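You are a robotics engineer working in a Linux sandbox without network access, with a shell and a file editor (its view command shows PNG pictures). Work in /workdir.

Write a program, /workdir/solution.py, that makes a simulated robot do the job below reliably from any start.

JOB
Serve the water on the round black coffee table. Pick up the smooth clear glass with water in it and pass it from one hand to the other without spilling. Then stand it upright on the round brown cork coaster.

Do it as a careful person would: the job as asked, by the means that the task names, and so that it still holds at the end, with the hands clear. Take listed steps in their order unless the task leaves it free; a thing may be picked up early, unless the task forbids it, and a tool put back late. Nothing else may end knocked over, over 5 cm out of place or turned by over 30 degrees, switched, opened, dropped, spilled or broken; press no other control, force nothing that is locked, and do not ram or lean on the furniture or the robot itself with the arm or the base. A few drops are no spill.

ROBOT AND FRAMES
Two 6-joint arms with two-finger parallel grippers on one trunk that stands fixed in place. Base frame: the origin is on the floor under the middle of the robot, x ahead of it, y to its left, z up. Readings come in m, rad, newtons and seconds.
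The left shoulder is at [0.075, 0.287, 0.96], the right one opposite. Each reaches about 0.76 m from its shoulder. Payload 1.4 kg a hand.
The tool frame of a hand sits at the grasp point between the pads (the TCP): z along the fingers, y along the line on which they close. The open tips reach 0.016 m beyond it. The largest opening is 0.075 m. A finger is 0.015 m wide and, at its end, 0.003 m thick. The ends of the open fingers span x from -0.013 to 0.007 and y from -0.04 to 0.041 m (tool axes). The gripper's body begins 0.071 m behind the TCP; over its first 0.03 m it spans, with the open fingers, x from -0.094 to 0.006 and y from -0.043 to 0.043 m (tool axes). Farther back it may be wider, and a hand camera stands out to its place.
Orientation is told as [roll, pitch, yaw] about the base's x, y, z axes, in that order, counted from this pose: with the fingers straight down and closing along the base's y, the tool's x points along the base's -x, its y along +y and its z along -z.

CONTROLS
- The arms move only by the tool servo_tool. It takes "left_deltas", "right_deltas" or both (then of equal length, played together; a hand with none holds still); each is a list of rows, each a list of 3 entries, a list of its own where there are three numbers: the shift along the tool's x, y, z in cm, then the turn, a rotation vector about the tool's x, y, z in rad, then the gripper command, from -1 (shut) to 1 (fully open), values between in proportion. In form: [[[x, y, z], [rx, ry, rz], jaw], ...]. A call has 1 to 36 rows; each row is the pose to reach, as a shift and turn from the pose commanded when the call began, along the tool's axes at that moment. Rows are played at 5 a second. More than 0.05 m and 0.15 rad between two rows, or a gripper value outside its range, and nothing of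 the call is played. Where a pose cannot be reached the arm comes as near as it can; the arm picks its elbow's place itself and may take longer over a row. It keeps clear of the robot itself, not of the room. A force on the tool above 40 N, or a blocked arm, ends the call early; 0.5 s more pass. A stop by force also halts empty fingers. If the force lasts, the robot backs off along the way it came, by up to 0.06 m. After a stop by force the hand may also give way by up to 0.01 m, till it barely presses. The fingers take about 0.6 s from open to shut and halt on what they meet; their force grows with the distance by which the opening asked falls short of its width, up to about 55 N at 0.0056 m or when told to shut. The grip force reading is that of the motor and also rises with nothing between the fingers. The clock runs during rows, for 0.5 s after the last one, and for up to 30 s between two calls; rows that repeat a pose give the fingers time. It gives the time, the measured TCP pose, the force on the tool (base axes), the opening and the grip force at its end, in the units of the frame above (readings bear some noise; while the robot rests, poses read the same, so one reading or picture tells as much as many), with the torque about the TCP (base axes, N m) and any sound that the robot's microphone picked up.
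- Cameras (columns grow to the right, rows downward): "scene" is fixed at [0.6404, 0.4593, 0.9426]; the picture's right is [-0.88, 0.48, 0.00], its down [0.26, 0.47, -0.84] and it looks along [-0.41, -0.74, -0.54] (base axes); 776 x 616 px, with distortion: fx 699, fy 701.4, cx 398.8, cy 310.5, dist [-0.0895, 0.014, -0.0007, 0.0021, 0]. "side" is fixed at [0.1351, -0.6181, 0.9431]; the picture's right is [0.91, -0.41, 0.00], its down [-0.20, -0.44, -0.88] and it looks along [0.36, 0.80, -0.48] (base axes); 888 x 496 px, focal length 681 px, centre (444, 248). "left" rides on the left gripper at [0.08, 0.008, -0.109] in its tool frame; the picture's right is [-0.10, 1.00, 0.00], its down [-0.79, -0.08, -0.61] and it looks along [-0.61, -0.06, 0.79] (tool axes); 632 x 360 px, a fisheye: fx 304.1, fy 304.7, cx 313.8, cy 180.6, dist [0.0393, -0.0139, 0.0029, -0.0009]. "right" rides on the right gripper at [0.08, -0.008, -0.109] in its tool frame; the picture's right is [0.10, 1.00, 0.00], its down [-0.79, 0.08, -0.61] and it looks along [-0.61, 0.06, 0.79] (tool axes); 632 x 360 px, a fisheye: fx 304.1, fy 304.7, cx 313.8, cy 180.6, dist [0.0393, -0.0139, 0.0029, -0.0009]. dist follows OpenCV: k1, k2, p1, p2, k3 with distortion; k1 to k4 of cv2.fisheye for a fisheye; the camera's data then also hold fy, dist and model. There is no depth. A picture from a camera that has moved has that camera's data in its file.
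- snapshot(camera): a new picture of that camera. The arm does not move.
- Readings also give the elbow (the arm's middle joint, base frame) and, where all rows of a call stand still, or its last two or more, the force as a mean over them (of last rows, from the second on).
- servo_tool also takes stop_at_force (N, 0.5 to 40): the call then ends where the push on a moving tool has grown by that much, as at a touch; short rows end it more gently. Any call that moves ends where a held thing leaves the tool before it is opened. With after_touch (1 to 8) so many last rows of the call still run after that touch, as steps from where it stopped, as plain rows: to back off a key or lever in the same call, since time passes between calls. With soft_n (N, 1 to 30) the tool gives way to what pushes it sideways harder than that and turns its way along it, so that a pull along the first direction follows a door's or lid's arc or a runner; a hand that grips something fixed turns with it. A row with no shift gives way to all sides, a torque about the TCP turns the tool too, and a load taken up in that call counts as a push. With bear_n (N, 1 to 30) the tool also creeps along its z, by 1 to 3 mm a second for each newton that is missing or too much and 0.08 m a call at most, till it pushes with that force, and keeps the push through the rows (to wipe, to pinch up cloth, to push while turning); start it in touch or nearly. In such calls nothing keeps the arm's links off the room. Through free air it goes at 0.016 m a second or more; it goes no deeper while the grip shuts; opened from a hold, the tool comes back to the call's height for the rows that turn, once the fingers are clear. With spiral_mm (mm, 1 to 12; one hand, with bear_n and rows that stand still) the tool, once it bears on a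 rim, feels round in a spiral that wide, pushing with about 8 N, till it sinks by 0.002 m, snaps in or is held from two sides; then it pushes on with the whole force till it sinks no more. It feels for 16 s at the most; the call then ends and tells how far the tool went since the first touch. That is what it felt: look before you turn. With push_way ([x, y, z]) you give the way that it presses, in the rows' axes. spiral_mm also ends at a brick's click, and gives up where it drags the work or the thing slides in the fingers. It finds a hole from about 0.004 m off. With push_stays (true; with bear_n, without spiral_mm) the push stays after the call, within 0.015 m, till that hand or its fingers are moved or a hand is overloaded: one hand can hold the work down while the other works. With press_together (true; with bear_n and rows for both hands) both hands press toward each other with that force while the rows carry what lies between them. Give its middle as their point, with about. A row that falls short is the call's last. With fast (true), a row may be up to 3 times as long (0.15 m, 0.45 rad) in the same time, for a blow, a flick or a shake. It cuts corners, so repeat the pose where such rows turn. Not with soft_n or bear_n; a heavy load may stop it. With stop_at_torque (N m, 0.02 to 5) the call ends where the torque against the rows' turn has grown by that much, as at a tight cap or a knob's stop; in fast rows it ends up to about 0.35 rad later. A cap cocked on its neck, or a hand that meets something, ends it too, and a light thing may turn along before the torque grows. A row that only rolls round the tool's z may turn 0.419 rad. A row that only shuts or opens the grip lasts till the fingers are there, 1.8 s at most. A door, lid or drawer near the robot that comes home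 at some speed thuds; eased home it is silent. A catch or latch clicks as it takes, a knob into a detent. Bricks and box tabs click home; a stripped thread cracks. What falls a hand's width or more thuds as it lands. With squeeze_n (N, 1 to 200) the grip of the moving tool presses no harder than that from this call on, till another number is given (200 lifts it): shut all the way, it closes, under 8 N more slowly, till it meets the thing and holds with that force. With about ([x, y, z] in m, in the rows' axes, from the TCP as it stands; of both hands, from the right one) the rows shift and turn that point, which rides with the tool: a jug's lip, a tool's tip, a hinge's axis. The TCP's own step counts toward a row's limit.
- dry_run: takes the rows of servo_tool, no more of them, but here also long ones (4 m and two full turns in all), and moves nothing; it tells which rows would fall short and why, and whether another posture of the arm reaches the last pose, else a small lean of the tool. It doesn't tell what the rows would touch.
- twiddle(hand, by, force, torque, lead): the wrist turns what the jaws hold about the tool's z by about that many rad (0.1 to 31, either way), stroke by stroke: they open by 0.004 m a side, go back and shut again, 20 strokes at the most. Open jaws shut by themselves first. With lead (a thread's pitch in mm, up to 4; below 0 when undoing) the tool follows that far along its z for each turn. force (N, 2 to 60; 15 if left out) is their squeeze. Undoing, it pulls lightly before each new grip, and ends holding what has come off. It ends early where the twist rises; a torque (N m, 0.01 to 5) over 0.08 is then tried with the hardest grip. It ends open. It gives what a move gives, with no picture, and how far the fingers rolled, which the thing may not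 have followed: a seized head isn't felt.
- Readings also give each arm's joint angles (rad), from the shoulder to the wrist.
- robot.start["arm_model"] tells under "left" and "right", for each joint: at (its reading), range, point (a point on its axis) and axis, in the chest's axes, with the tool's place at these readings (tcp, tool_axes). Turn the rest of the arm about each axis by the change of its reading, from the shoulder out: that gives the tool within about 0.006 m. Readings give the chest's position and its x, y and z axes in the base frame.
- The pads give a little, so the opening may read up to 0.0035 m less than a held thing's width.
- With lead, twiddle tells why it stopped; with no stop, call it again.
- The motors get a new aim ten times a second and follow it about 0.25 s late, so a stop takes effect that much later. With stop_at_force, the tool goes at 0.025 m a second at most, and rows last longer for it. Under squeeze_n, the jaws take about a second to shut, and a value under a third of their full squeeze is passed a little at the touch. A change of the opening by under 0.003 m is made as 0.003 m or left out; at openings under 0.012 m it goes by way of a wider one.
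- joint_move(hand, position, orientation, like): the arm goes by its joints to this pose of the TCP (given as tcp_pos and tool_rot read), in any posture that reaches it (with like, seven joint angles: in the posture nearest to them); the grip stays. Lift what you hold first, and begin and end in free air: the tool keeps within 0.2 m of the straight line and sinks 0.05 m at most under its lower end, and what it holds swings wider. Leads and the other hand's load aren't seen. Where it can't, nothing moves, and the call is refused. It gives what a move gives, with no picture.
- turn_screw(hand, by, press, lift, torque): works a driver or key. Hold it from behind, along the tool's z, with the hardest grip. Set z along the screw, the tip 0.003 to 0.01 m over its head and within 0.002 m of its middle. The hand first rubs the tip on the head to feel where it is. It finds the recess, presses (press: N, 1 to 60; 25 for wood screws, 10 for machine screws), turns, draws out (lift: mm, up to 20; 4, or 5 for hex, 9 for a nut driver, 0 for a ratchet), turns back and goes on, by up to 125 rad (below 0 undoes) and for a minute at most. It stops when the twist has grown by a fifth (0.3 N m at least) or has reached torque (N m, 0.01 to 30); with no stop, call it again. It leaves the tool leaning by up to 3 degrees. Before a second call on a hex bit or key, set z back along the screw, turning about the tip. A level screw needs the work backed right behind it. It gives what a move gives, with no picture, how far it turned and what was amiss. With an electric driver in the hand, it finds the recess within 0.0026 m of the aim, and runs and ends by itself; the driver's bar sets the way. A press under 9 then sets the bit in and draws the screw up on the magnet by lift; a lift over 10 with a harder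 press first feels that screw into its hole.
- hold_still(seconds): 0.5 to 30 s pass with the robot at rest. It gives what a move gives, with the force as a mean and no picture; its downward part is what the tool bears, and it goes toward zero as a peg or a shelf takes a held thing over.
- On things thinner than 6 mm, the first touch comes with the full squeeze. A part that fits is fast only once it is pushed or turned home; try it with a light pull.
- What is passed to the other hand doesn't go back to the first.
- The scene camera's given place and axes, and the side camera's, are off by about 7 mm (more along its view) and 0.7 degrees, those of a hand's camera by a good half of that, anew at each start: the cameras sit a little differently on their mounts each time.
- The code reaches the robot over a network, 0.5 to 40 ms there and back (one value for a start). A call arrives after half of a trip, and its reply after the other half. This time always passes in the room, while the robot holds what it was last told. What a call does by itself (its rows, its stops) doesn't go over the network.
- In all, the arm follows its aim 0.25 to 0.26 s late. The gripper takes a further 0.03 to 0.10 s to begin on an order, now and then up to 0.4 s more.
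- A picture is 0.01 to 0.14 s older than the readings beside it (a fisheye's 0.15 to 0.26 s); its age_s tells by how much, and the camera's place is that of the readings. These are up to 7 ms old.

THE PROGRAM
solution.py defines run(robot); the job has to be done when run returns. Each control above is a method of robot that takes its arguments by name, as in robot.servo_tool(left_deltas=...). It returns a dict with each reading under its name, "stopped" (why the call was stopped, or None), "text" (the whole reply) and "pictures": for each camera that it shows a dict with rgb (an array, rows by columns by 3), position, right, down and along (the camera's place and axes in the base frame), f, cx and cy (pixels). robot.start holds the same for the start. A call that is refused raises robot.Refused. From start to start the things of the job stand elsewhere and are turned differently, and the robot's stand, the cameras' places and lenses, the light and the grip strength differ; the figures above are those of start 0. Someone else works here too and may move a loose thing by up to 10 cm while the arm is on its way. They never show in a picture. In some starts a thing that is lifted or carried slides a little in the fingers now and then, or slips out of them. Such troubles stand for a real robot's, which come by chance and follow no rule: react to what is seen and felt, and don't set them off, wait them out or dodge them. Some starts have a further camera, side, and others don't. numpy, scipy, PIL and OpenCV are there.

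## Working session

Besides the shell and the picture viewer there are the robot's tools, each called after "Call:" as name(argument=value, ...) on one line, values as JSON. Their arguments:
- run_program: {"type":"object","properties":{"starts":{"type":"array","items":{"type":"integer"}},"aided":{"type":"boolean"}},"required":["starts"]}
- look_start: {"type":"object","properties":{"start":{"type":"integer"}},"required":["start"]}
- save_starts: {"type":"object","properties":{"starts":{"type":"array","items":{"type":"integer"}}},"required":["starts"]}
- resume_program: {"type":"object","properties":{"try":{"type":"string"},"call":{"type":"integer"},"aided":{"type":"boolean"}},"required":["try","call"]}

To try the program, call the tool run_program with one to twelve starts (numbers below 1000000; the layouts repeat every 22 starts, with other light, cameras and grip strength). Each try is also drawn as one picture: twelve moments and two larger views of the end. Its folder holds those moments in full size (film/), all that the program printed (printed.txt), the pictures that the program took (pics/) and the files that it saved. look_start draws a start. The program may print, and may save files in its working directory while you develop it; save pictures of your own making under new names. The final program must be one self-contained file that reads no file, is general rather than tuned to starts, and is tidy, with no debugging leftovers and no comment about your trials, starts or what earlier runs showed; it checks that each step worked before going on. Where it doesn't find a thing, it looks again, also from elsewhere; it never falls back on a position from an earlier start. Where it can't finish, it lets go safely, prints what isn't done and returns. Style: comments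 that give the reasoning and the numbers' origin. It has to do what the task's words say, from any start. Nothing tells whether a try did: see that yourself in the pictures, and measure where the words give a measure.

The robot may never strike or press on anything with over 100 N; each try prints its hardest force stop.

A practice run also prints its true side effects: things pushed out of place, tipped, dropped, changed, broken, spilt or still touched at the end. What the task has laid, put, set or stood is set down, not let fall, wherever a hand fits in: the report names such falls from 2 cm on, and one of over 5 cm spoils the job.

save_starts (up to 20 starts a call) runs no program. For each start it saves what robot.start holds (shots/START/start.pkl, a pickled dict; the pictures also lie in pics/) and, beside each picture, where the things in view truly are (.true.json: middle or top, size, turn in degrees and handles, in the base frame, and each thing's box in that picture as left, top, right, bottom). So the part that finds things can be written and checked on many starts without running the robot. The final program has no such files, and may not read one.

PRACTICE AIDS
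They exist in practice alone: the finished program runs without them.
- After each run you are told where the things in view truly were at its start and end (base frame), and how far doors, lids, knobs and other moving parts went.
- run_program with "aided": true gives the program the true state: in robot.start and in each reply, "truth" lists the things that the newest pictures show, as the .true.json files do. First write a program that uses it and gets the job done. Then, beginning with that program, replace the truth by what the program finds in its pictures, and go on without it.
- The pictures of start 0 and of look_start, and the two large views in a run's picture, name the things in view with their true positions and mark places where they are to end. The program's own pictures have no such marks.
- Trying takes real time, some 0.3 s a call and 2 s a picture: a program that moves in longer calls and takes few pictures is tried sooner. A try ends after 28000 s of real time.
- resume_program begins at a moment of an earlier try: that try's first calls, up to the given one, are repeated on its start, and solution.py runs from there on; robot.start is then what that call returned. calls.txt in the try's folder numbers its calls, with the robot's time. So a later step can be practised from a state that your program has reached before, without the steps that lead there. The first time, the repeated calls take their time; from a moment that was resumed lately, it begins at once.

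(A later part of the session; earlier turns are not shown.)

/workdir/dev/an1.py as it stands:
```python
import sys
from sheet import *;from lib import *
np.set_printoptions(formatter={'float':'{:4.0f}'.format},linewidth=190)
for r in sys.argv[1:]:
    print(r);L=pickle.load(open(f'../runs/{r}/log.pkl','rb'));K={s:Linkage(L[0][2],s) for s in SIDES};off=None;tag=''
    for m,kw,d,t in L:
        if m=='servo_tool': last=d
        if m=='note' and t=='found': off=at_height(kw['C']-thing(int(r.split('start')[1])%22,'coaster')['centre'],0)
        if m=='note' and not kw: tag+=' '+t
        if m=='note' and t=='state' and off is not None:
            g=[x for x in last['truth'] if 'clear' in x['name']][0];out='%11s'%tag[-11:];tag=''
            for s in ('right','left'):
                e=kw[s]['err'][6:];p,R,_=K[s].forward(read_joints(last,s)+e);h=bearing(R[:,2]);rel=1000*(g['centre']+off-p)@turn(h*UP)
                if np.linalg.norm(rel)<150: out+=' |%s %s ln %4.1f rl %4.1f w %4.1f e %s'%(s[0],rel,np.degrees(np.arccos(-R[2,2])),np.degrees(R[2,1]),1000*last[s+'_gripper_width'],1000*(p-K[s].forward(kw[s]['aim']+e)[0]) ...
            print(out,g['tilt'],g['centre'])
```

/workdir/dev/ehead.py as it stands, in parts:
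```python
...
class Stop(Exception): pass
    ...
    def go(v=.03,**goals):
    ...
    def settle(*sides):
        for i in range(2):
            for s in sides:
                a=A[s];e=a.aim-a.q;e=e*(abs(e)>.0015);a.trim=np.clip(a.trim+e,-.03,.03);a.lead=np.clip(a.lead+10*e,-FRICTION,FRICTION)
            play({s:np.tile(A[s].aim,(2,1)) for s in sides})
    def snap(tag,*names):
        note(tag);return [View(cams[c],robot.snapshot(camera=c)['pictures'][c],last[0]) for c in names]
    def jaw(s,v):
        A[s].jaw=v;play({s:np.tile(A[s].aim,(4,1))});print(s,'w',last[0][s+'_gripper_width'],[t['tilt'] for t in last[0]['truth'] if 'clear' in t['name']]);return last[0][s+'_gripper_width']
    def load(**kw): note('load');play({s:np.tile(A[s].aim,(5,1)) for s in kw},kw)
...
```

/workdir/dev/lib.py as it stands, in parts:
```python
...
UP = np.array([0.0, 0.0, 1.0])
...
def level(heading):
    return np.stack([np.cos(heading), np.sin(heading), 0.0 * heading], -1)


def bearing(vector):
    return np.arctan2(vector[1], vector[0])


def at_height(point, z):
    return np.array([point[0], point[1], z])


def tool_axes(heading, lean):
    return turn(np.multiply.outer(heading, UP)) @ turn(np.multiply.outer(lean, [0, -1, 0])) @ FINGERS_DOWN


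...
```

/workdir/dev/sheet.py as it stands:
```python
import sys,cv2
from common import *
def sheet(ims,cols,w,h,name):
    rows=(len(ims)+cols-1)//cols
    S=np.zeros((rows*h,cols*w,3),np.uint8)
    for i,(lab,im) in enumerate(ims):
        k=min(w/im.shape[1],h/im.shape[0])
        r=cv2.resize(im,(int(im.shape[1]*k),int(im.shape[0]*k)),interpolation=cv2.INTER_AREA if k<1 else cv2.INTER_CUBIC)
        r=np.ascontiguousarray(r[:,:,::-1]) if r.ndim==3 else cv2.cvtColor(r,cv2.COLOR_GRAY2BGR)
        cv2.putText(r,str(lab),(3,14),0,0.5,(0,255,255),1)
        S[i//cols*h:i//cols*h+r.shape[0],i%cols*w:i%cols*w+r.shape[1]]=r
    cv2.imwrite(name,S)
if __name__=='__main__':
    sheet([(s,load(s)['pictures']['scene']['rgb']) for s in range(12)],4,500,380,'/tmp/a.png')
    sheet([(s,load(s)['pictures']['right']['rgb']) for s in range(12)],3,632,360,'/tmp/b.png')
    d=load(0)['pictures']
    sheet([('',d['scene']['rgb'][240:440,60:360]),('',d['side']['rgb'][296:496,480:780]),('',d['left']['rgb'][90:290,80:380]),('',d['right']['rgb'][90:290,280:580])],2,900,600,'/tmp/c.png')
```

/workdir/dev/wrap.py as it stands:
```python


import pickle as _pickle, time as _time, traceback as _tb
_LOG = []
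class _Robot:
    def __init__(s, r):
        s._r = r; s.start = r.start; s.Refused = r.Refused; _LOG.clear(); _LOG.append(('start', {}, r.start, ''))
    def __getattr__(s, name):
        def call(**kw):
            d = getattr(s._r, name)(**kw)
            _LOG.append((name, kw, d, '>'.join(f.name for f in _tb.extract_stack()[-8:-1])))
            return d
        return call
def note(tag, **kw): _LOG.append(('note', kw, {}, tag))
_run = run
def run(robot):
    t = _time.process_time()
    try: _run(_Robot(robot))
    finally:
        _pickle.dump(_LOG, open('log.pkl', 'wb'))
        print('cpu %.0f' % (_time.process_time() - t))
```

```bash
cd /workdir/dev; sed -i 's/<150: out/<250: out/' an1.py; python an1.py 009_start{100,102,103,104,105,108,109,110,3} | cut -c1-120 | sed 's/rvey survey/ /; s/  */ /g'
```

```text
009_start100
 |r [ 68 0 -82] ln 69.6 rl -0.1 w 75.0 e [ -0 0 -1] 0 [0.57, -0.058, 0.484]
 |r [ 43 -0 -24] ln 70.3 rl -0.4 w 75.0 e [ -1 0 1] 0 [0.57, -0.058, 0.484]
 |r [ 43 -0 -21] ln 69.7 rl 0.4 w 75.0 e [ -1 1 -2] 0 [0.57, -0.058, 0.484]
 |r [ 43 -1 -22] ln 69.7 rl 0.1 w 75.0 e [ -1 1 -1] 0 [0.57, -0.058, 0.484]
 hover |r [ 11 0 -23] ln 69.8 rl 0.2 w 75.0 e [ -1 1 -0] 0 [0.571, -0.056, 0.484]
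 down |r [ 10 -0 -24] ln 70.0 rl 0.2 w 73.6 e [ 1 0 1] 0 [0.572, -0.056, 0.484]
 shut load |r [ 9 0 -25] ln 70.3 rl 0.0 w 73.6 e [ 2 -1 2] 0 [0.573, -0.056, 0.484]
 |r [ 8 0 -25] ln 68.9 rl 0.8 w 73.6 e [ -4 3 -7] 2 [0.566, -0.059, 0.515]
 lift |r [ 6 -3 -27] ln 69.3 rl 0.2 w 73.6 e [ -2 1 -4] 1 [0.463, 0.036, 0.516]
 |r [ 10 2 -24] ln 69.8 rl 0.1 w 73.6 e [ 0 -1 -1] 0 [0.571, -0.055, 0.522]
 |r [ 7 -2 -26] ln 68.8 rl 0.3 w 73.6 e [ -4 1 -6] 1 [0.462, 0.036, 0.515]
 |r [ 10 3 -25] ln 70.1 rl 0.0 w 73.6 e [ 1 -0 2] 0 [0.571, -0.054, 0.524]
 |r [ 8 -3 -25] ln 69.0 rl 0.2 w 73.6 e [ -3 1 -6] 1 [0.464, 0.037, 0.516]
 |r [ 11 2 -24] ln 69.8 rl 0.1 w 73.6 e [ 1 0 1] 0 [0.571, -0.054, 0.524]
 |r [ 7 -1 -26] ln 69.0 rl 0.3 w 73.6 e [ -3 -0 -6] 1 [0.463, 0.036, 0.515]
 |r [ 11 2 -24] ln 70.1 rl 0.0 w 73.6 e [ 2 -0 1] 0 [0.572, -0.053, 0.524]
 |r [ 7 -2 -26] ln 69.2 rl 0.2 w 73.6 e [ -0 -2 -2] 1 [0.466, 0.037, 0.509]
 |r [ 7 -3 -25] ln 70.3 rl 0.1 w 73.6 e [ 1 1 1] 0 [0.466, 0.039, 0.513]
 |r [ 8 -1 -25] ln 70.0 rl -0.1 w 73.6 e [ -1 -1 -1] 0 [0.465, 0.038, 0.511]
 over |r [ 9 -2 -24] ln 70.7 rl -0.2 w 73.6 e [ 1 -1 2] 1 [0.467, 0.04, 0.491]
 load |r [ 9 -2 -24] ln 70.6 rl -0.2 w 73.6 e [ 1 -1 1] 1 [0.467, 0.04, 0.49]
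 |r [ 9 -1 -24] ln 70.6 rl -0.2 w 75.0 e [ 1 -1 1] 0 [0.467, 0.04, 0.49]
 set |r [ 58 -3 -23] ln 70.1 rl 0.1 w 75.0 e [ -0 1 -0] 0 [0.465, 0.039, 0.49]
009_start102
 |r [ 64 0 -83] ln 69.8 rl -0.3 w 74.9 e [ -0 -0 -0] 0 [0.576, -0.004, 0.484]
 |r [ 39 1 -25] ln 70.5 rl -0.5 w 74.9 e [ 0 -2 2] 0 [0.576, -0.004, 0.484]
 |r [ 39 -1 -22] ln 69.8 rl 0.0 w 74.9 e [ -0 0 -1] 0 [0.576, -0.004, 0.484]
 |r [ 39 0 -23] ln 69.9 rl 0.4 w 74.9 e [ 0 -1 -0] 0 [0.576, -0.004, 0.484]
 hover |r [ 3 -0 -23] ln 70.0 rl 0.3 w 74.9 e [ 1 -0 0] 0 [0.576, -0.004, 0.484]
 down |r [ 3 -0 -24] ln 70.1 rl 0.3 w 73.5 e [ 1 -1 1] 0 [0.576, -0.004, 0.484]
 shut load |r [ 2 0 -25] ln 70.3 rl 0.2 w 73.5 e [ 2 -1 2] 0 [0.576, -0.004, 0.484]
 |r [ 1 1 -26] ln 68.9 rl 0.9 w 73.5 e [ -4 2 -8] 2 [0.569, -0.007, 0.513]
 lift |r [ -3 -31 -84] ln 74.4 rl -0.5 w 0.0 e [ 32 -42 21] 0 [0.49, 0.021, 0.484]
009_start103
 |r [ 71 -1 -83] ln 69.9 rl -0.3 w 75.1 e [ 1 -1 0] 0 [0.494, -0.226, 0.484]
 |r [ 45 -2 -25] ln 70.1 rl 0.1 w 75.1 e [ 2 0 2] 0 [0.494, -0.226, 0.484]
 |r [ 48 -2 -22] ln 70.0 rl -0.2 w 75.1 e [ -1 -0 -1] 0 [0.494, -0.226, 0.484]
 |r [ 49 -3 -22] ln 69.9 rl 0.2 w 75.1 e [ -2 1 -1] 0 [0.494, -0.226, 0.484]
 hover |r [ 12 -3 -22] ln 70.3 rl 0.1 w 75.1 e [ -1 0 -1] 0 [0.494, -0.226, 0.484]
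 down |r [ 12 -2 -23] ln 70.3 rl -0.0 w 72.5 e [ -0 -0 -0] 0 [0.494, -0.226, 0.484]
 shut load |r [ 11 -3 -24] ln 70.5 rl -0.2 w 72.5 e [ 1 0 1] 0 [0.494, -0.226, 0.484]
 |r [ 10 -1 -24] ln 69.6 rl 1.0 w 72.5 e [ -2 4 -3] 2 [0.488, -0.226, 0.52]
 lift |r [ 8 -2 -24] ln 69.3 rl 0.4 w 72.5 e [-116 -163 -1] 2 [0.473, -0.159, 0.522]
 |r [ 15 -3 -27] ln 66.2 rl -2.5 w 72.5 e [-128 -157 11] 4 [0.546, -0.42, 0.531]
 |r [ 8 -4 -24] ln 69.0 rl 0.5 w 72.5 e [-116 -163 -1] 2 [0.475, -0.16, 0.522]
 |r [ 16 -4 -26] ln 66.2 rl -2.2 w 72.5 e [-128 -156 10] 4 [0.546, -0.419, 0.531]
 |r [ 8 -3 -25] ln 69.3 rl 0.3 w 72.5 e [-115 -164 -1] 2 [0.475, -0.158, 0.521]
 |r [ 16 -4 -26] ln 66.2 rl -2.4 w 72.5 e [-128 -157 10] 4 [0.547, -0.42, 0.531]
 |r [ 7 -3 -24] ln 69.1 rl 0.4 w 72.5 e [-116 -163 -2] 2 [0.474, -0.159, 0.521]
 |r [ 15 -4 -25] ln 66.3 rl -2.3 w 72.5 e [-128 -156 10] 4 [0.547, -0.42, 0.532]
 |r [ 8 -4 -24] ln 68.6 rl 0.6 w 72.5 e [-122 -161 -6] 2 [0.471, -0.162, 0.507]
 |r [ 8 -4 -25] ln 69.0 rl 0.9 w 72.5 e [-119 -158 -5] 2 [0.47, -0.158, 0.507]
 |r [ 8 -3 -24] ln 68.9 rl 0.9 w 72.5 e [-120 -158 -7] 2 [0.469, -0.158, 0.506]
 over |r [ 10 -1 -24] ln 69.2 rl 0.6 w 72.5 e [-120 -161 -4] 2 [0.47, -0.158, 0.485]
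 load |r [ 12 -2 -22] ln 68.9 rl -0.8 w 72.5 e [-128 -158 -7] 1 [0.47, -0.159, 0.484]
 |r [ 16 -0 -16] ln 67.0 rl -0.7 w 75.1 e [-130 -162 -13] 0 [0.47, -0.16, 0.484]
 set |r [ 92 -9 10] ln 58.8 rl 1.1 w 75.1 e [-144 -158 -18] 0 [0.47, -0.162, 0.484]
009_start104
 |r [ 66 -0 -82] ln 69.8 rl 0.1 w 75.2 e [ -0 1 -1] 0 [0.615, -0.091, 0.484]
 |r [ 40 2 -25] ln 70.4 rl -0.1 w 75.2 e [ 1 -1 2] 0 [0.615, -0.091, 0.484]
 |r [ 40 1 -23] ln 70.1 rl -0.2 w 75.2 e [ 1 -0 -0] 0 [0.615, -0.091, 0.484]
 |r [ 39 0 -23] ln 70.1 rl 0.1 w 75.2 e [ 2 0 0] 0 [0.615, -0.091, 0.484]
 hover |r [ 5 0 -24] ln 69.8 rl -0.1 w 75.2 e [ 0 -0 1] 0 [0.615, -0.091, 0.484]
 down |r [ 8 1 -22] ln 69.6 rl -0.0 w 73.6 e [ -1 -0 -1] 0 [0.616, -0.09, 0.484]
 shut load |r [ 5 2 -24] ln 70.0 rl -0.2 w 73.6 e [ 2 -1 1] 0 [0.616, -0.09, 0.484]
 |r [ 5 2 -25] ln 68.9 rl 0.6 w 73.6 e [ -6 2 -9] 1 [0.608, -0.092, 0.513]
 lift |r [ 6 -2 -27] ln 69.1 rl 0.0 w 73.6 e [ -4 0 -5] 1 [0.501, 0.065, 0.515]
 |r [ 7 5 -24] ln 69.9 rl 0.5 w 73.6 e [ -1 3 0] 1 [0.611, -0.085, 0.523]
 |r [ 5 -1 -27] ln 69.2 rl 0.1 w 73.6 e [ -3 -2 -3] 1 [0.502, 0.065, 0.517]
 |r [ 7 4 -25] ln 70.0 rl 0.5 w 73.6 e [ -1 2 -0] 1 [0.612, -0.086, 0.522]
 |r [ 6 -1 -27] ln 68.9 rl 0.0 w 73.6 e [ -4 -1 -5] 1 [0.501, 0.065, 0.515]
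 |r [ 7 4 -24] ln 69.9 rl 0.4 w 73.6 e [ -0 0 0] 1 [0.613, -0.087, 0.523]
 |r [ 6 -1 -26] ln 68.7 rl 0.1 w 73.6 e [ -4 -1 -7] 2 [0.501, 0.064, 0.514]
 |r [ 7 4 -25] ln 70.1 rl 0.4 w 73.6 e [ -0 2 -0] 1 [0.612, -0.086, 0.522]
 |r [ 5 -2 -27] ln 69.1 rl -0.1 w 73.6 e [ -2 0 -2] 1 [0.502, 0.066, 0.508]
 |r [ 6 -2 -26] ln 69.6 rl 0.1 w 73.6 e [ -1 1 -2] 1 [0.503, 0.067, 0.509]
 |r [ 5 0 -27] ln 70.3 rl 0.1 w 73.6 e [ 2 -1 1] 0 [0.504, 0.069, 0.511]
 over |r [ 6 1 -26] ln 70.9 rl 0.1 w 73.6 e [ 3 -1 4] 1 [0.505, 0.07, 0.491]
 load |r [ 6 1 -25] ln 70.7 rl 0.1 w 73.6 e [ 2 -1 2] 0 [0.505, 0.07, 0.49]
 |r [ 6 1 -25] ln 70.7 rl 0.1 w 75.2 e [ 2 -1 2] 0 [0.505, 0.07, 0.49]
 set |r [ 60 -1 -20] ln 70.1 rl 0.1 w 75.2 e [ -2 -0 -3] 0 [0.505, 0.07, 0.49]
009_start105
 |r [ 66 1 -82] ln 70.0 rl -0.3 w 75.1 e [ 1 -1 -1] 0 [0.375, -0.036, 0.484]
 |r [ 42 2 -23] ln 70.3 rl -0.1 w 75.1 e [ 0 -2 0] 0 [0.375, -0.036, 0.484]
 |r [ 44 -3 -22] ln 69.7 rl 0.1 w 75.1 e [ -1 3 -1] 0 [0.375, -0.036, 0.484]
 |r [ 42 2 -23] ln 69.9 rl 0.0 w 75.1 e [ 1 -1 0] 0 [0.375, -0.036, 0.484]
 hover |r [ 11 -2 -23] ln 69.8 rl 0.6 w 75.1 e [ -0 2 -0] 0 [0.376, -0.033, 0.484]
 down |r [ 11 -2 -23] ln 69.9 rl 0.4 w 73.4 e [ -0 1 -0] 0 [0.376, -0.033, 0.484]
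 shut load |r [ 11 -2 -24] ln 70.3 rl 0.2 w 73.4 e [ 2 -1 1] 0 [0.379, -0.031, 0.484]
 |r [ 11 -1 -24] ln 69.6 rl 0.7 w 73.4 e [ -1 2 -1] 1 [0.375, -0.033, 0.522]
 lift |r [ 10 -1 -24] ln 70.0 rl 0.1 w 73.4 e [ 1 -2 4] 0 [0.507, 0.039, 0.527]
 |r [ 12 1 -24] ln 69.6 rl 0.4 w 73.4 e [ -0 1 -2] 1 [0.374, -0.031, 0.521]
 |r [ 10 -1 -24] ln 70.0 rl -0.0 w 73.4 e [ 1 -2 3] 0 [0.507, 0.038, 0.526]
 |r [ 13 0 -24] ln 69.6 rl 0.3 w 72.9 e [ 1 -0 -1] 2 [0.376, -0.029, 0.522]
 |r [ 13 -1 -25] ln 70.1 rl 0.0 w 72.2 e [ 1 -3 4] 3 [0.507, 0.041, 0.526]
 |r [ 16 -0 -25] ln 69.7 rl 0.1 w 72.2 e [ 2 -1 -1] 3 [0.377, -0.026, 0.521]
 |r [ 12 -1 -26] ln 70.1 rl -0.2 w 72.2 e [ 1 -2 4] 3 [0.507, 0.041, 0.525]
 |r [ 16 0 -25] ln 69.5 rl 0.3 w 71.8 e [ 0 1 -2] 4 [0.375, -0.027, 0.52]
 |r [ 13 -1 -25] ln 70.0 rl -0.0 w 71.8 e [ 1 -2 4] 4 [0.507, 0.042, 0.516]
 |r [ 13 -1 -24] ln 69.9 rl 0.0 w 71.8 e [ -0 0 -1] 4 [0.505, 0.041, 0.512]
 |r [ 13 -1 -26] ln 70.1 rl -0.2 w 71.8 e [ 1 -1 1] 4 [0.506, 0.041, 0.512]
 over |r [ 14 -1 -24] ln 70.5 rl -0.9 w 71.8 e [ 2 -3 3] 4 [0.508, 0.043, 0.492]
 load |r [ 14 -3 -24] ln 70.5 rl -0.8 w 71.8 e [ 2 -1 2] 4 [0.508, 0.044, 0.491]
 |r [ 12 -2 -26] ln 70.6 rl -1.0 w 75.1 e [ 2 -3 3] 1 [0.509, 0.041, 0.49]
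 set |r [ 58 -7 -19] ln 69.9 rl 0.0 w 75.1 e [ 1 3 -4] 0 [0.507, 0.036, 0.49]
009_start108
 |r [ 66 -0 -83] ln 69.8 rl -0.2 w 74.9 e [ 0 0 0] 0 [0.517, -0.059, 0.484]
 |r [ 43 1 -24] ln 70.2 rl -0.6 w 74.9 e [ -2 -1 1] 0 [0.517, -0.059, 0.484]
 |r [ 41 -0 -22] ln 69.7 rl 0.6 w 74.9 e [ -0 0 -1] 0 [0.517, -0.059, 0.484]
 |r [ 41 -1 -22] ln 69.6 rl 0.3 w 74.9 e [ 0 1 -1] 0 [0.517, -0.059, 0.484]
 hover |r [ 5 0 -25] ln 70.3 rl -0.3 w 74.9 e [ 1 -0 2] 0 [0.517, -0.059, 0.484]
 down |r [ 5 -1 -25] ln 70.3 rl -0.2 w 73.1 e [ 1 1 2] 0 [0.517, -0.059, 0.484]
 shut load |r [ 4 0 -27] ln 70.7 rl -0.4 w 73.1 e [ 3 -2 4] 0 [0.519, -0.058, 0.484]
 |r [ -4 6 -65] ln 70.9 rl -0.7 w 71.1 e [ 4 -1 4] 6 [0.51, -0.062, 0.486]
 lift |r [ -7 1 -67] ln 70.7 rl -0.9 w 71.1 e [ 4 -2 6] 6 [0.549, 0.07, 0.486]
 |r [ -3 8 -65] ln 70.9 rl -0.7 w 71.1 e [ 4 0 4] 6 [0.508, -0.059, 0.486]
 |r [ -7 2 -67] ln 70.7 rl -0.9 w 71.1 e [ 4 -1 6] 6 [0.548, 0.071, 0.486]
 |r [ -4 8 -65] ln 70.9 rl -0.6 w 71.1 e [ 5 1 4] 6 [0.507, -0.058, 0.486]
 |r [ -7 2 -67] ln 70.7 rl -0.9 w 71.1 e [ 4 -0 6] 6 [0.547, 0.071, 0.486]
 |r [ -3 8 -65] ln 70.7 rl -0.6 w 71.1 e [ 2 -0 4] 6 [0.507, -0.061, 0.486]
 |r [ -7 2 -67] ln 70.7 rl -0.9 w 71.1 e [ 4 -2 6] 6 [0.548, 0.07, 0.486]
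 |r [ -3 8 -65] ln 70.9 rl -0.6 w 70.7 e [ 5 -1 4] 6 [0.509, -0.059, 0.486]
 |r [ -5 1 -65] ln 72.1 rl -1.7 w 70.7 e [ 8 -5 14] 4 [0.555, 0.073, 0.486]
 |r [ -6 1 -66] ln 72.3 rl -1.6 w 70.7 e [ 8 -5 15] 4 [0.555, 0.073, 0.486]
 |r [ -5 0 -66] ln 72.5 rl -1.5 w 70.7 e [ 9 -5 15] 4 [0.556, 0.074, 0.486]
 over |r [ -5 -2 -66] ln 75.0 rl -2.4 w 70.7 e [ 3 3 13] 3 [0.562, 0.08, 0.485]
 load |r [ -5 -3 -64] ln 75.1 rl -2.7 w 70.7 e [ 1 5 11] 2 [0.561, 0.079, 0.485]
 |r [ 4 -5 -48] ln 71.8 rl -0.3 w 74.9 e [ -9 9 -5] 0 [0.558, 0.079, 0.484]
 set |r [ 83 -23 -2] ln 66.2 rl 3.4 w 74.9 e [ -26 21 -27] 0 [0.554, 0.079, 0.484]
009_start109
 |r [ 65 5 -82] ln 69.9 rl -0.4 w 75.0 e [ 1 -2 -1] 0 [0.494, -0.167, 0.484]
 |r [ 40 5 -25] ln 70.2 rl -0.1 w 75.0 e [ 1 -2 2] 0 [0.494, -0.167, 0.484]
 |r [ 43 -1 -19] ln 69.8 rl 0.5 w 75.0 e [ -2 4 -4] 0 [0.494, -0.167, 0.484]
 |r [ 41 1 -21] ln 69.9 rl 0.1 w 75.0 e [ -0 2 -2] 0 [0.494, -0.167, 0.484]
 hover |r [ 5 5 -25] ln 70.3 rl -0.4 w 75.0 e [ 1 -2 2] 0 [0.494, -0.167, 0.484]
 down |r [ 6 6 -25] ln 70.3 rl -0.3 w 71.8 e [ 1 -3 2] 0 [0.494, -0.166, 0.484]
 shut load |r [ 6 6 -25] ln 70.4 rl -0.4 w 72.0 e [ 1 -3 2] 0 [0.494, -0.166, 0.484]
 |r [ 5 6 -26] ln 69.8 rl 0.3 w 72.0 e [ -1 1 -1] 1 [0.489, -0.166, 0.52]
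 lift |r [ 3 5 -27] ln 70.3 rl -0.0 w 72.0 e [ 2 -2 3] 0 [0.446, 0.037, 0.523]
 |r [ 6 8 -27] ln 69.8 rl -0.5 w 71.8 e [ 1 -1 1] 1 [0.491, -0.164, 0.521]
 |r [ 3 4 -27] ln 70.6 rl -0.2 w 72.0 e [ 2 -1 3] 0 [0.446, 0.037, 0.523]
 |r [ 6 7 -25] ln 69.9 rl -0.3 w 71.8 e [ -0 -1 -1] 0 [0.491, -0.165, 0.521]
 |r [ 3 5 -28] ln 70.4 rl -0.2 w 72.0 e [ 1 -2 3] 0 [0.446, 0.036, 0.522]
 |r [ 6 8 -26] ln 69.7 rl -0.4 w 71.8 e [ -0 -1 -0] 1 [0.491, -0.165, 0.521]
 |r [ 4 5 -27] ln 70.2 rl -0.3 w 72.0 e [ 0 -1 2] 0 [0.445, 0.036, 0.522]
 |r [ 6 9 -25] ln 70.1 rl -0.5 w 71.8 e [ 1 -2 0] 0 [0.492, -0.164, 0.522]
 |r [ 3 4 -28] ln 70.4 rl -0.3 w 72.0 e [ 2 -2 4] 0 [0.447, 0.036, 0.513]
 |r [ 3 5 -27] ln 69.7 rl -0.1 w 72.0 e [ -0 1 -0] 1 [0.443, 0.037, 0.51]
 |r [ 4 6 -27] ln 69.8 rl 0.1 w 71.8 e [ -1 1 -2] 1 [0.442, 0.038, 0.508]
 over |r [ 4 6 -26] ln 71.0 rl -0.1 w 71.8 e [ 2 -1 3] 0 [0.445, 0.039, 0.49]
 load |r [ 3 4 -26] ln 71.1 rl -0.0 w 71.8 e [ 3 1 3] 1 [0.445, 0.039, 0.49]
 |r [ 6 5 -25] ln 70.7 rl 0.1 w 75.0 e [ 1 0 2] 0 [0.445, 0.04, 0.49]
 set |r [ 55 5 -23] ln 70.3 rl -0.3 w 75.0 e [ 1 -0 0] 0 [0.445, 0.039, 0.49]
009_start110
 |r [ 68 -1 -82] ln 69.9 rl -0.2 w 75.0 e [ -0 -1 -1] 0 [0.474, -0.224, 0.484]
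 |r [ 43 -2 -24] ln 70.3 rl -0.0 w 75.0 e [ -1 -0 1] 0 [0.474, -0.224, 0.484]
 |r [ 44 -4 -22] ln 69.8 rl 0.4 w 75.0 e [ -1 2 -1] 0 [0.474, -0.224, 0.484]
 |r [ 42 -1 -22] ln 70.0 rl 0.2 w 75.0 e [ 1 -1 -1] 0 [0.474, -0.224, 0.484]
 hover |r [ 9 -1 -23] ln 69.9 rl 0.0 w 75.0 e [ 0 0 0] 0 [0.474, -0.222, 0.484]
 down |r [ 8 -3 -22] ln 70.0 rl 0.2 w 72.0 e [ 1 1 -1] 0 [0.475, -0.223, 0.484]
 shut load |r [ 8 -3 -24] ln 70.3 rl -0.1 w 72.0 e [ 1 0 1] 0 [0.476, -0.223, 0.484]
 |r [ 8 -1 -24] ln 69.7 rl 0.6 w 72.0 e [ 0 2 -2] 1 [0.472, -0.222, 0.521]
 lift |r [ 4 -3 -25] ln 70.5 rl -0.2 w 72.0 e [ 2 -1 2] 1 [0.471, -0.023, 0.524]
 |r [ 9 0 -24] ln 70.1 rl -0.3 w 72.0 e [ 1 -0 -1] 0 [0.474, -0.221, 0.522]
 |r [ 4 -3 -26] ln 70.3 rl 0.0 w 72.0 e [ 1 -1 1] 0 [0.47, -0.024, 0.522]
 |r [ 10 -1 -24] ln 69.7 rl -0.3 w 72.0 e [ 0 -0 -2] 1 [0.475, -0.222, 0.521]
 |r [ 4 -4 -25] ln 70.3 rl -0.2 w 72.0 e [ 1 -1 2] 1 [0.471, -0.024, 0.524]
 |r [ 10 -0 -24] ln 70.1 rl -0.0 w 72.0 e [ 0 -0 -2] 0 [0.475, -0.221, 0.521]
 |r [ 5 -3 -27] ln 70.3 rl 0.1 w 71.8 e [ 0 -1 2] 6 [0.471, -0.024, 0.522]
 |r [ 11 -1 -25] ln 69.7 rl 0.1 w 71.8 e [ 0 1 -2] 5 [0.475, -0.221, 0.52]
 |r [ 5 -3 -27] ln 70.4 rl 0.1 w 71.8 e [ 1 -1 1] 6 [0.471, -0.023, 0.511]
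 |r [ 5 -3 -28] ln 69.9 rl -0.1 w 71.8 e [ 0 1 -0] 5 [0.469, -0.023, 0.509]
 |r [ 6 -1 -27] ln 69.8 rl -0.0 w 71.8 e [ -1 -0 -1] 5 [0.468, -0.023, 0.509]
 over |r [ 7 -2 -27] ln 70.8 rl -0.3 w 71.8 e [ 4 -2 6] 6 [0.474, -0.02, 0.492]
 load |r [ 7 -2 -26] ln 71.0 rl -0.2 w 71.8 e [ 3 -2 5] 6 [0.474, -0.02, 0.492]
 |r [ 13 -4 -28] ln 71.1 rl -0.4 w 75.0 e [ 4 -1 5] 0 [0.479, -0.015, 0.49]
 set |r [ 66 -4 -21] ln 69.5 rl 0.2 w 75.0 e [ -0 -0 -2] 0 [0.478, -0.016, 0.49]
009_start3
 |r [ 66 -1 -83] ln 69.8 rl 0.0 w 75.0 e [ 0 2 -0] 0 [0.485, -0.126, 0.484]
 |r [ 41 1 -25] ln 70.3 rl -0.0 w 75.0 e [ 1 -1 2] 0 [0.485, -0.126, 0.484]
 |r [ 40 -1 -22] ln 70.1 rl -0.1 w 75.0 e [ 1 1 -1] 0 [0.485, -0.126, 0.484]
 |r [ 42 1 -22] ln 69.9 rl 0.4 w 75.0 e [ -1 -0 -1] 0 [0.485, -0.126, 0.484]
 hover |r [ 10 -2 -20] ln 69.6 rl 0.4 w 75.0 e [ -3 2 -3] 0 [0.486, -0.125, 0.484]
 down |r [ 10 -3 -20] ln 69.7 rl 0.5 w 72.4 e [ -2 3 -3] 0 [0.486, -0.125, 0.484]
 shut load |r [ 9 -3 -21] ln 69.9 rl 0.5 w 72.4 e [ -1 1 -2] 0 [0.487, -0.125, 0.484]
 |r [ 9 -2 -21] ln 69.4 rl 0.8 w 72.4 e [ -3 5 -4] 1 [0.483, -0.125, 0.522]
 lift |r [ -28 -23 -78] ln 73.0 rl -2.4 w 0.0 e [ -64 -80 15] 0 [0.48, -0.079, 0.484]
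```

```bash
cd /workdir/dev
cat > e8.py <<'EOF'
    h=bearing(g-A['right'].L.points[0]);R=tool_axes(h,np.radians(25));A['right'].com=R.T@(.004*level(h)+.033*level(h+np.pi/2)-.06*UP)
    def side(g,up=0,back=0): return at_height(g,.543-.015+up)-(back+.004)*level(h)-.032*level(h+np.pi/2),R
    A['right'].jaw=-.1
    go(right=side(g,.07),left=(np.array([.4,.3,.7]),tool_axes(-1.,.4)))
    go(.015,right=side(g,.045));settle('right');snap('hover','right','scene')
    go(.008,right=side(g));snap('down','right')
    robot.servo_tool(right_deltas=[[[0,0,0],[0,0,0],-.1]],squeeze_n=SQ)
    if jaw('right',-1)<.001: return
    print(last[0]['right_finger_force'])
    snap('shut','right');load(right=1)
    go(.01,right=side(g,.035));snap('lift','right');C=g+[-.06,.06,0]
    for i in range(5): go(.012,right=side(C,.035));go(.012,right=side(g,.035));snap('carry','right')
    go(.015,right=side(g,.02));settle('right');snap('over','right')
    go(.006,right=side(g));load(right=0);jaw('right',-.1);snap('set','right');go(.01,right=side(g,.07));snap('end','right')
SQ=200
EOF
cat lib.py ehead.py e8.py wrap.py > ../solution.py
```

```text
(no output)
```

Call:
run_program(starts=[102,104,105,107,108,110,3], aided=true)

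```text
start 102: the program ran to its end; ended at 72 s after 53 calls; force stops 0; side effects: none; picture: runs/010_start102/film.png
truly, at the start (base frame, m): used clear glass middle [0.576, -0.004, 0.484], turned -90.0 degrees; coaster middle [0.42, 0.051, 0.428], turned 48.0 degrees; used paper cup middle [0.596, 0.132, 0.464], turned 10.0 degrees; used amber glass middle [0.639, -0.133, 0.486], turned 45.0 degrees; used paper cup middle [0.727, -0.011, 0.464], turned 165.0 degrees
truly, at the end (base frame, m): used clear glass middle [0.561, -0.006, 0.484], turned -60.0 degrees; coaster middle [0.42, 0.051, 0.428], turned 48.0 degrees; used amber glass middle [0.639, -0.133, 0.486], turned 45.0 degrees; used paper cup middle [0.727, -0.011, 0.464], turned 165.0 degrees; used paper cup middle [0.596, 0.132, 0.464], turned 10.0 degrees; used smoked glass middle [0.73, 0.091, 0.486], turned 45.0 degrees; round coffee table middle [0.595, -0.002, 0.212], turned 45.0 degrees
reach right [ 0.81  0.86  0.94  1.05  1.05  0.97  0.89  0.79  0.69  0.58  0.45  0.21
 -1.   -1.  ] [ 0.47  1.82  0.22  0.65  1.55 -0.05]
reach right [-1. -1. -1. -1. -1.] [ 0.47  1.82  0.24  0.63  1.55 -0.05]
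reach right [ 0.29  0.24 -1.   -1.   -1.   -1.   -1.   -1.   -1.   -1.   -1.   -1.  ] [ 0.47  1.88  0.24  0.57  1.55 -0.05]
right w 0.0049 [4]
52.2
reach right [ 0.23  0.18 -1.   -1.   -1.   -1.   -1.   -1.  ] [ 0.47  1.92  0.24  0.52  1.55 -0.05]
reach right [ 0.3   0.28  0.26  0.23  0.17 -1.   -1.   -1.   -1.   -1.   -1.   -1.
 -1.  ] [0.55 1.89 0.24 0.57 1.58 0.01]
reach right [ 0.3   0.28  0.26  0.23  0.17 -1.   -1.   -1.   -1.   -1.   -1.   -1.
 -1.  ] [0.55 1.89 0.24 0.57 1.58 0.01]
reach right [ 0.3   0.28  0.26  0.23  0.17 -1.   -1.   -1.   -1.   -1.   -1.   -1.
 -1.  ] [0.55 1.89 0.24 0.57 1.58 0.01]
reach right [ 0.3   0.28  0.26  0.23  0.17 -1.   -1.   -1.   -1.   -1.   -1.   -1.
 -1.  ] [0.55 1.89 0.24 0.57 1.58 0.01]
reach right [ 0.3   0.28  0.26  0.23  0.17 -1.   -1.   -1.   -1.   -1.   -1.   -1.
 -1.  ] [0.55 1.89 0.24 0.57 1.58 0.01]
reach right [ 0.17 -1.   -1.   -1.   -1.  ] [ 0.47  1.83  0.38  0.48  1.55 -0.05]
reach right [ 0.24  0.15 -1.   -1.   -1.   -1.   -1.   -1.   -1.   -1.  ] [ 0.47  1.92  0.24  0.52  1.55 -0.05]
right w 0.0343 [0]
reach right [ 0.24  0.24  0.25  0.25  0.24  0.21 -1.   -1.   -1.   -1.   -1.   -1.  ] [ 0.47  1.85  0.24  0.6   1.55 -0.05]
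cpu 3

start 104: the program ran to its end; ended at 72 s after 53 calls; force stops 0; side effects: none; picture: runs/010_start104/film.png
truly, at the start (base frame, m): used clear glass middle [0.615, -0.091, 0.484], turned 130.0 degrees; coaster middle [0.503, 0.069, 0.428], turned -142.0 degrees; used amber glass middle [0.728, -0.115, 0.486], turned 45.0 degrees; used paper cup middle [0.684, 0.15, 0.464], turned 10.0 degrees
truly, at the end (base frame, m): used clear glass middle [0.598, -0.088, 0.484], turned 161.0 degrees; coaster middle [0.503, 0.069, 0.428], turned -142.0 degrees; used amber glass middle [0.728, -0.115, 0.486], turned 45.0 degrees; used paper cup middle [0.816, 0.007, 0.464], turned 165.0 degrees; used paper cup middle [0.684, 0.15, 0.464], turned 10.0 degrees; used smoked glass middle [0.819, 0.108, 0.486], turned 45.0 degrees; round coffee table middle [0.683, 0.015, 0.212], turned 45.0 degrees
reach right [ 0.21 -1.   -1.   -1.   -1.  ] [ 0.31  1.84  0.24  0.62  1.55 -0.05]
reach right [ 0.22 -1.   -1.   -1.   -1.   -1.   -1.   -1.   -1.   -1.   -1.  ] [ 0.31  1.87  0.24  0.58  1.55 -0.05]
right w 0.0048 [5]
54.6
reach right [ 0.2   0.15 -1.   -1.   -1.   -1.   -1.   -1.  ] [ 0.31  1.92  0.24  0.53  1.55 -0.05]
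reach right [ 0.44  0.43  0.42  0.4   0.37  0.33  0.28  0.17 -1.   -1.   -1.   -1.
 -1.  ] [ 0.33  1.89  0.24  0.57  1.55 -0.03]
reach right [ 0.44  0.43  0.42  0.4   0.37  0.33  0.28  0.17 -1.   -1.   -1.   -1.
 -1.  ] [ 0.33  1.89  0.24  0.57  1.55 -0.03]
reach right [ 0.44  0.43  0.42  0.4   0.37  0.33  0.28  0.17 -1.   -1.   -1.   -1.
 -1.  ] [ 0.33  1.89  0.24  0.57  1.55 -0.03]
reach right [ 0.44  0.43  0.42  0.4   0.37  0.33  0.28  0.17 -1.   -1.   -1.   -1.
 -1.  ] [ 0.33  1.89  0.24  0.57  1.55 -0.03]
reach right [ 0.44  0.43  0.42  0.4   0.37  0.33  0.28  0.17 -1.   -1.   -1.   -1.
 -1.  ] [ 0.33  1.89  0.24  0.57  1.55 -0.03]
reach right [ 0.17 -1.   -1.   -1.   -1.  ] [ 0.31  1.85  0.33  0.5   1.55 -0.05]
reach right [ 0.26  0.21 -1.   -1.   -1.   -1.   -1.   -1.   -1.   -1.  ] [ 0.31  1.92  0.24  0.53  1.55 -0.05]
right w 0.0336 [0]
cpu 3

start 105: the program ran to its end; ended at 72 s after 53 calls; force stops 0; side effects: none; picture: runs/010_start105/film.png
truly, at the start (base frame, m): used clear glass middle [0.375, -0.036, 0.484], turned -155.0 degrees; coaster middle [0.503, 0.034, 0.428], turned -38.0 degrees; used paper cup middle [0.551, 0.164, 0.464], turned 10.0 degrees; used amber glass middle [0.595, -0.101, 0.486], turned 45.0 degrees; used smoked glass middle [0.686, 0.123, 0.486], turned 45.0 degrees; used paper cup middle [0.683, 0.021, 0.464], turned 165.0 degrees; round coffee table middle [0.55, 0.03, 0.212], turned 45.0 degrees
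truly, at the end (base frame, m): used clear glass middle [0.38, -0.033, 0.484], turned -170.0 degrees; coaster middle [0.503, 0.034, 0.428], turned -38.0 degrees; used amber glass middle [0.595, -0.101, 0.486], turned 45.0 degrees; used paper cup middle [0.551, 0.164, 0.464], turned 10.0 degrees; used paper cup middle [0.683, 0.021, 0.464], turned 165.0 degrees; round coffee table middle [0.55, 0.03, 0.212], turned 45.0 degrees; used smoked glass middle [0.686, 0.123, 0.486], turned 45.0 degrees
right w 0.0058 [5]
58.2
right w 0.0342 [0]
cpu 3

start 107: the program ran to its end; ended at 72 s after 53 calls; force stops 0; side effects: none; picture: runs/010_start107/film.png
truly, at the start (base frame, m): used clear glass middle [0.544, -0.028, 0.484], turned -14.0 degrees; coaster middle [0.568, 0.139, 0.428], turned 125.0 degrees; used paper cup middle [0.718, 0.184, 0.464], turned 10.0 degrees
truly, at the end (base frame, m): used clear glass middle [0.535, -0.041, 0.484], turned -36.0 degrees; coaster middle [0.568, 0.139, 0.428], turned 125.0 degrees; used amber glass middle [0.762, -0.081, 0.486], turned 45.0 degrees; used paper cup middle [0.718, 0.184, 0.464], turned 10.0 degrees; used paper cup middle [0.849, 0.041, 0.464], turned 165.0 degrees; round coffee table middle [0.717, 0.049, 0.212], turned 45.0 degrees; used smoked glass middle [0.852, 0.142, 0.486], turned 45.0 degrees
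right w 0.0058 [5]
56.1
right w 0.0339 [0]
cpu 3

start 108: the program ran to its end; ended at 72 s after 53 calls; force stops 0; side effects: none; picture: runs/010_start108/film.png
truly, at the start (base frame, m): used clear glass middle [0.517, -0.059, 0.484], turned -37.0 degrees; coaster middle [0.553, 0.078, 0.428], turned -74.0 degrees; used amber glass middle [0.549, -0.228, 0.486], turned 0.0 degrees; used paper cup middle [0.697, -0.204, 0.464], turned 120.0 degrees; used smoked glass middle [0.771, -0.134, 0.486], turned 0.0 degrees; used paper cup middle [0.706, -0.01, 0.464], turned -35.0 degrees; round coffee table middle [0.61, -0.104, 0.212], turned 0.0 degrees
truly, at the end (base frame, m): used clear glass middle [0.533, -0.06, 0.484], turned -66.0 degrees; coaster middle [0.553, 0.078, 0.428], turned -74.0 degrees; used amber glass middle [0.549, -0.228, 0.486], turned 0.0 degrees; used paper cup middle [0.706, -0.01, 0.464], turned -35.0 degrees; used paper cup middle [0.697, -0.204, 0.464], turned 120.0 degrees; used smoked glass middle [0.771, -0.134, 0.486], turned 0.0 degrees; round coffee table middle [0.61, -0.104, 0.212], turned 0.0 degrees
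right w 0.0059 [5]
57.9
right w 0.0333 [2]
cpu 3

start 110: the program ran to its end; ended at 73 s after 53 calls; force stops 0; side effects: none; picture: runs/010_start110/film.png
truly, at the start (base frame, m): used clear glass middle [0.474, -0.224, 0.484], turned -46.0 degrees; coaster middle [0.468, -0.021, 0.428], turned 9.0 degrees; used paper cup middle [0.547, 0.083, 0.464], turned 10.0 degrees; used amber glass middle [0.591, -0.182, 0.486], turned 45.0 degrees; used smoked glass middle [0.681, 0.042, 0.486], turned 45.0 degrees; used paper cup middle [0.678, -0.06, 0.464], turned 165.0 degrees
truly, at the end (base frame, m): used clear glass middle [0.472, -0.211, 0.484], turned -47.0 degrees; coaster middle [0.468, -0.021, 0.428], turned 9.0 degrees; used amber glass middle [0.591, -0.182, 0.486], turned 45.0 degrees; used paper cup middle [0.678, -0.06, 0.464], turned 165.0 degrees; used paper cup middle [0.547, 0.083, 0.464], turned 10.0 degrees; round coffee table middle [0.546, -0.051, 0.212], turned 45.0 degrees; used smoked glass middle [0.681, 0.042, 0.486], turned 45.0 degrees
right w 0.0059 [5]
55.4
right w 0.0338 [0]
cpu 3

start 3: the program ran to its end; ended at 71 s after 53 calls; force stops 0; side effects: none; picture: runs/010_start3/film.png
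truly, at the start (base frame, m): used clear glass middle [0.485, -0.126, 0.484], turned 66.0 degrees; coaster middle [0.438, 0.057, 0.428], turned 126.0 degrees; used amber glass middle [0.635, -0.141, 0.486], turned 45.0 degrees; used paper cup middle [0.591, 0.124, 0.464], turned 10.0 degrees; used smoked glass middle [0.726, 0.082, 0.486], turned 45.0 degrees; used paper cup middle [0.723, -0.019, 0.464], turned 165.0 degrees
truly, at the end (base frame, m): used clear glass middle [0.487, -0.132, 0.484], turned 61.0 degrees; coaster middle [0.438, 0.057, 0.428], turned 126.0 degrees; used amber glass middle [0.635, -0.141, 0.486], turned 45.0 degrees; used paper cup middle [0.723, -0.019, 0.464], turned 165.0 degrees; used paper cup middle [0.591, 0.124, 0.464], turned 10.0 degrees; round coffee table middle [0.59, -0.011, 0.212], turned 45.0 degrees; used smoked glass middle [0.726, 0.082, 0.486], turned 45.0 degrees
right w 0.0062 [5]
59.8
right w 0.0342 [3]
cpu 3
```

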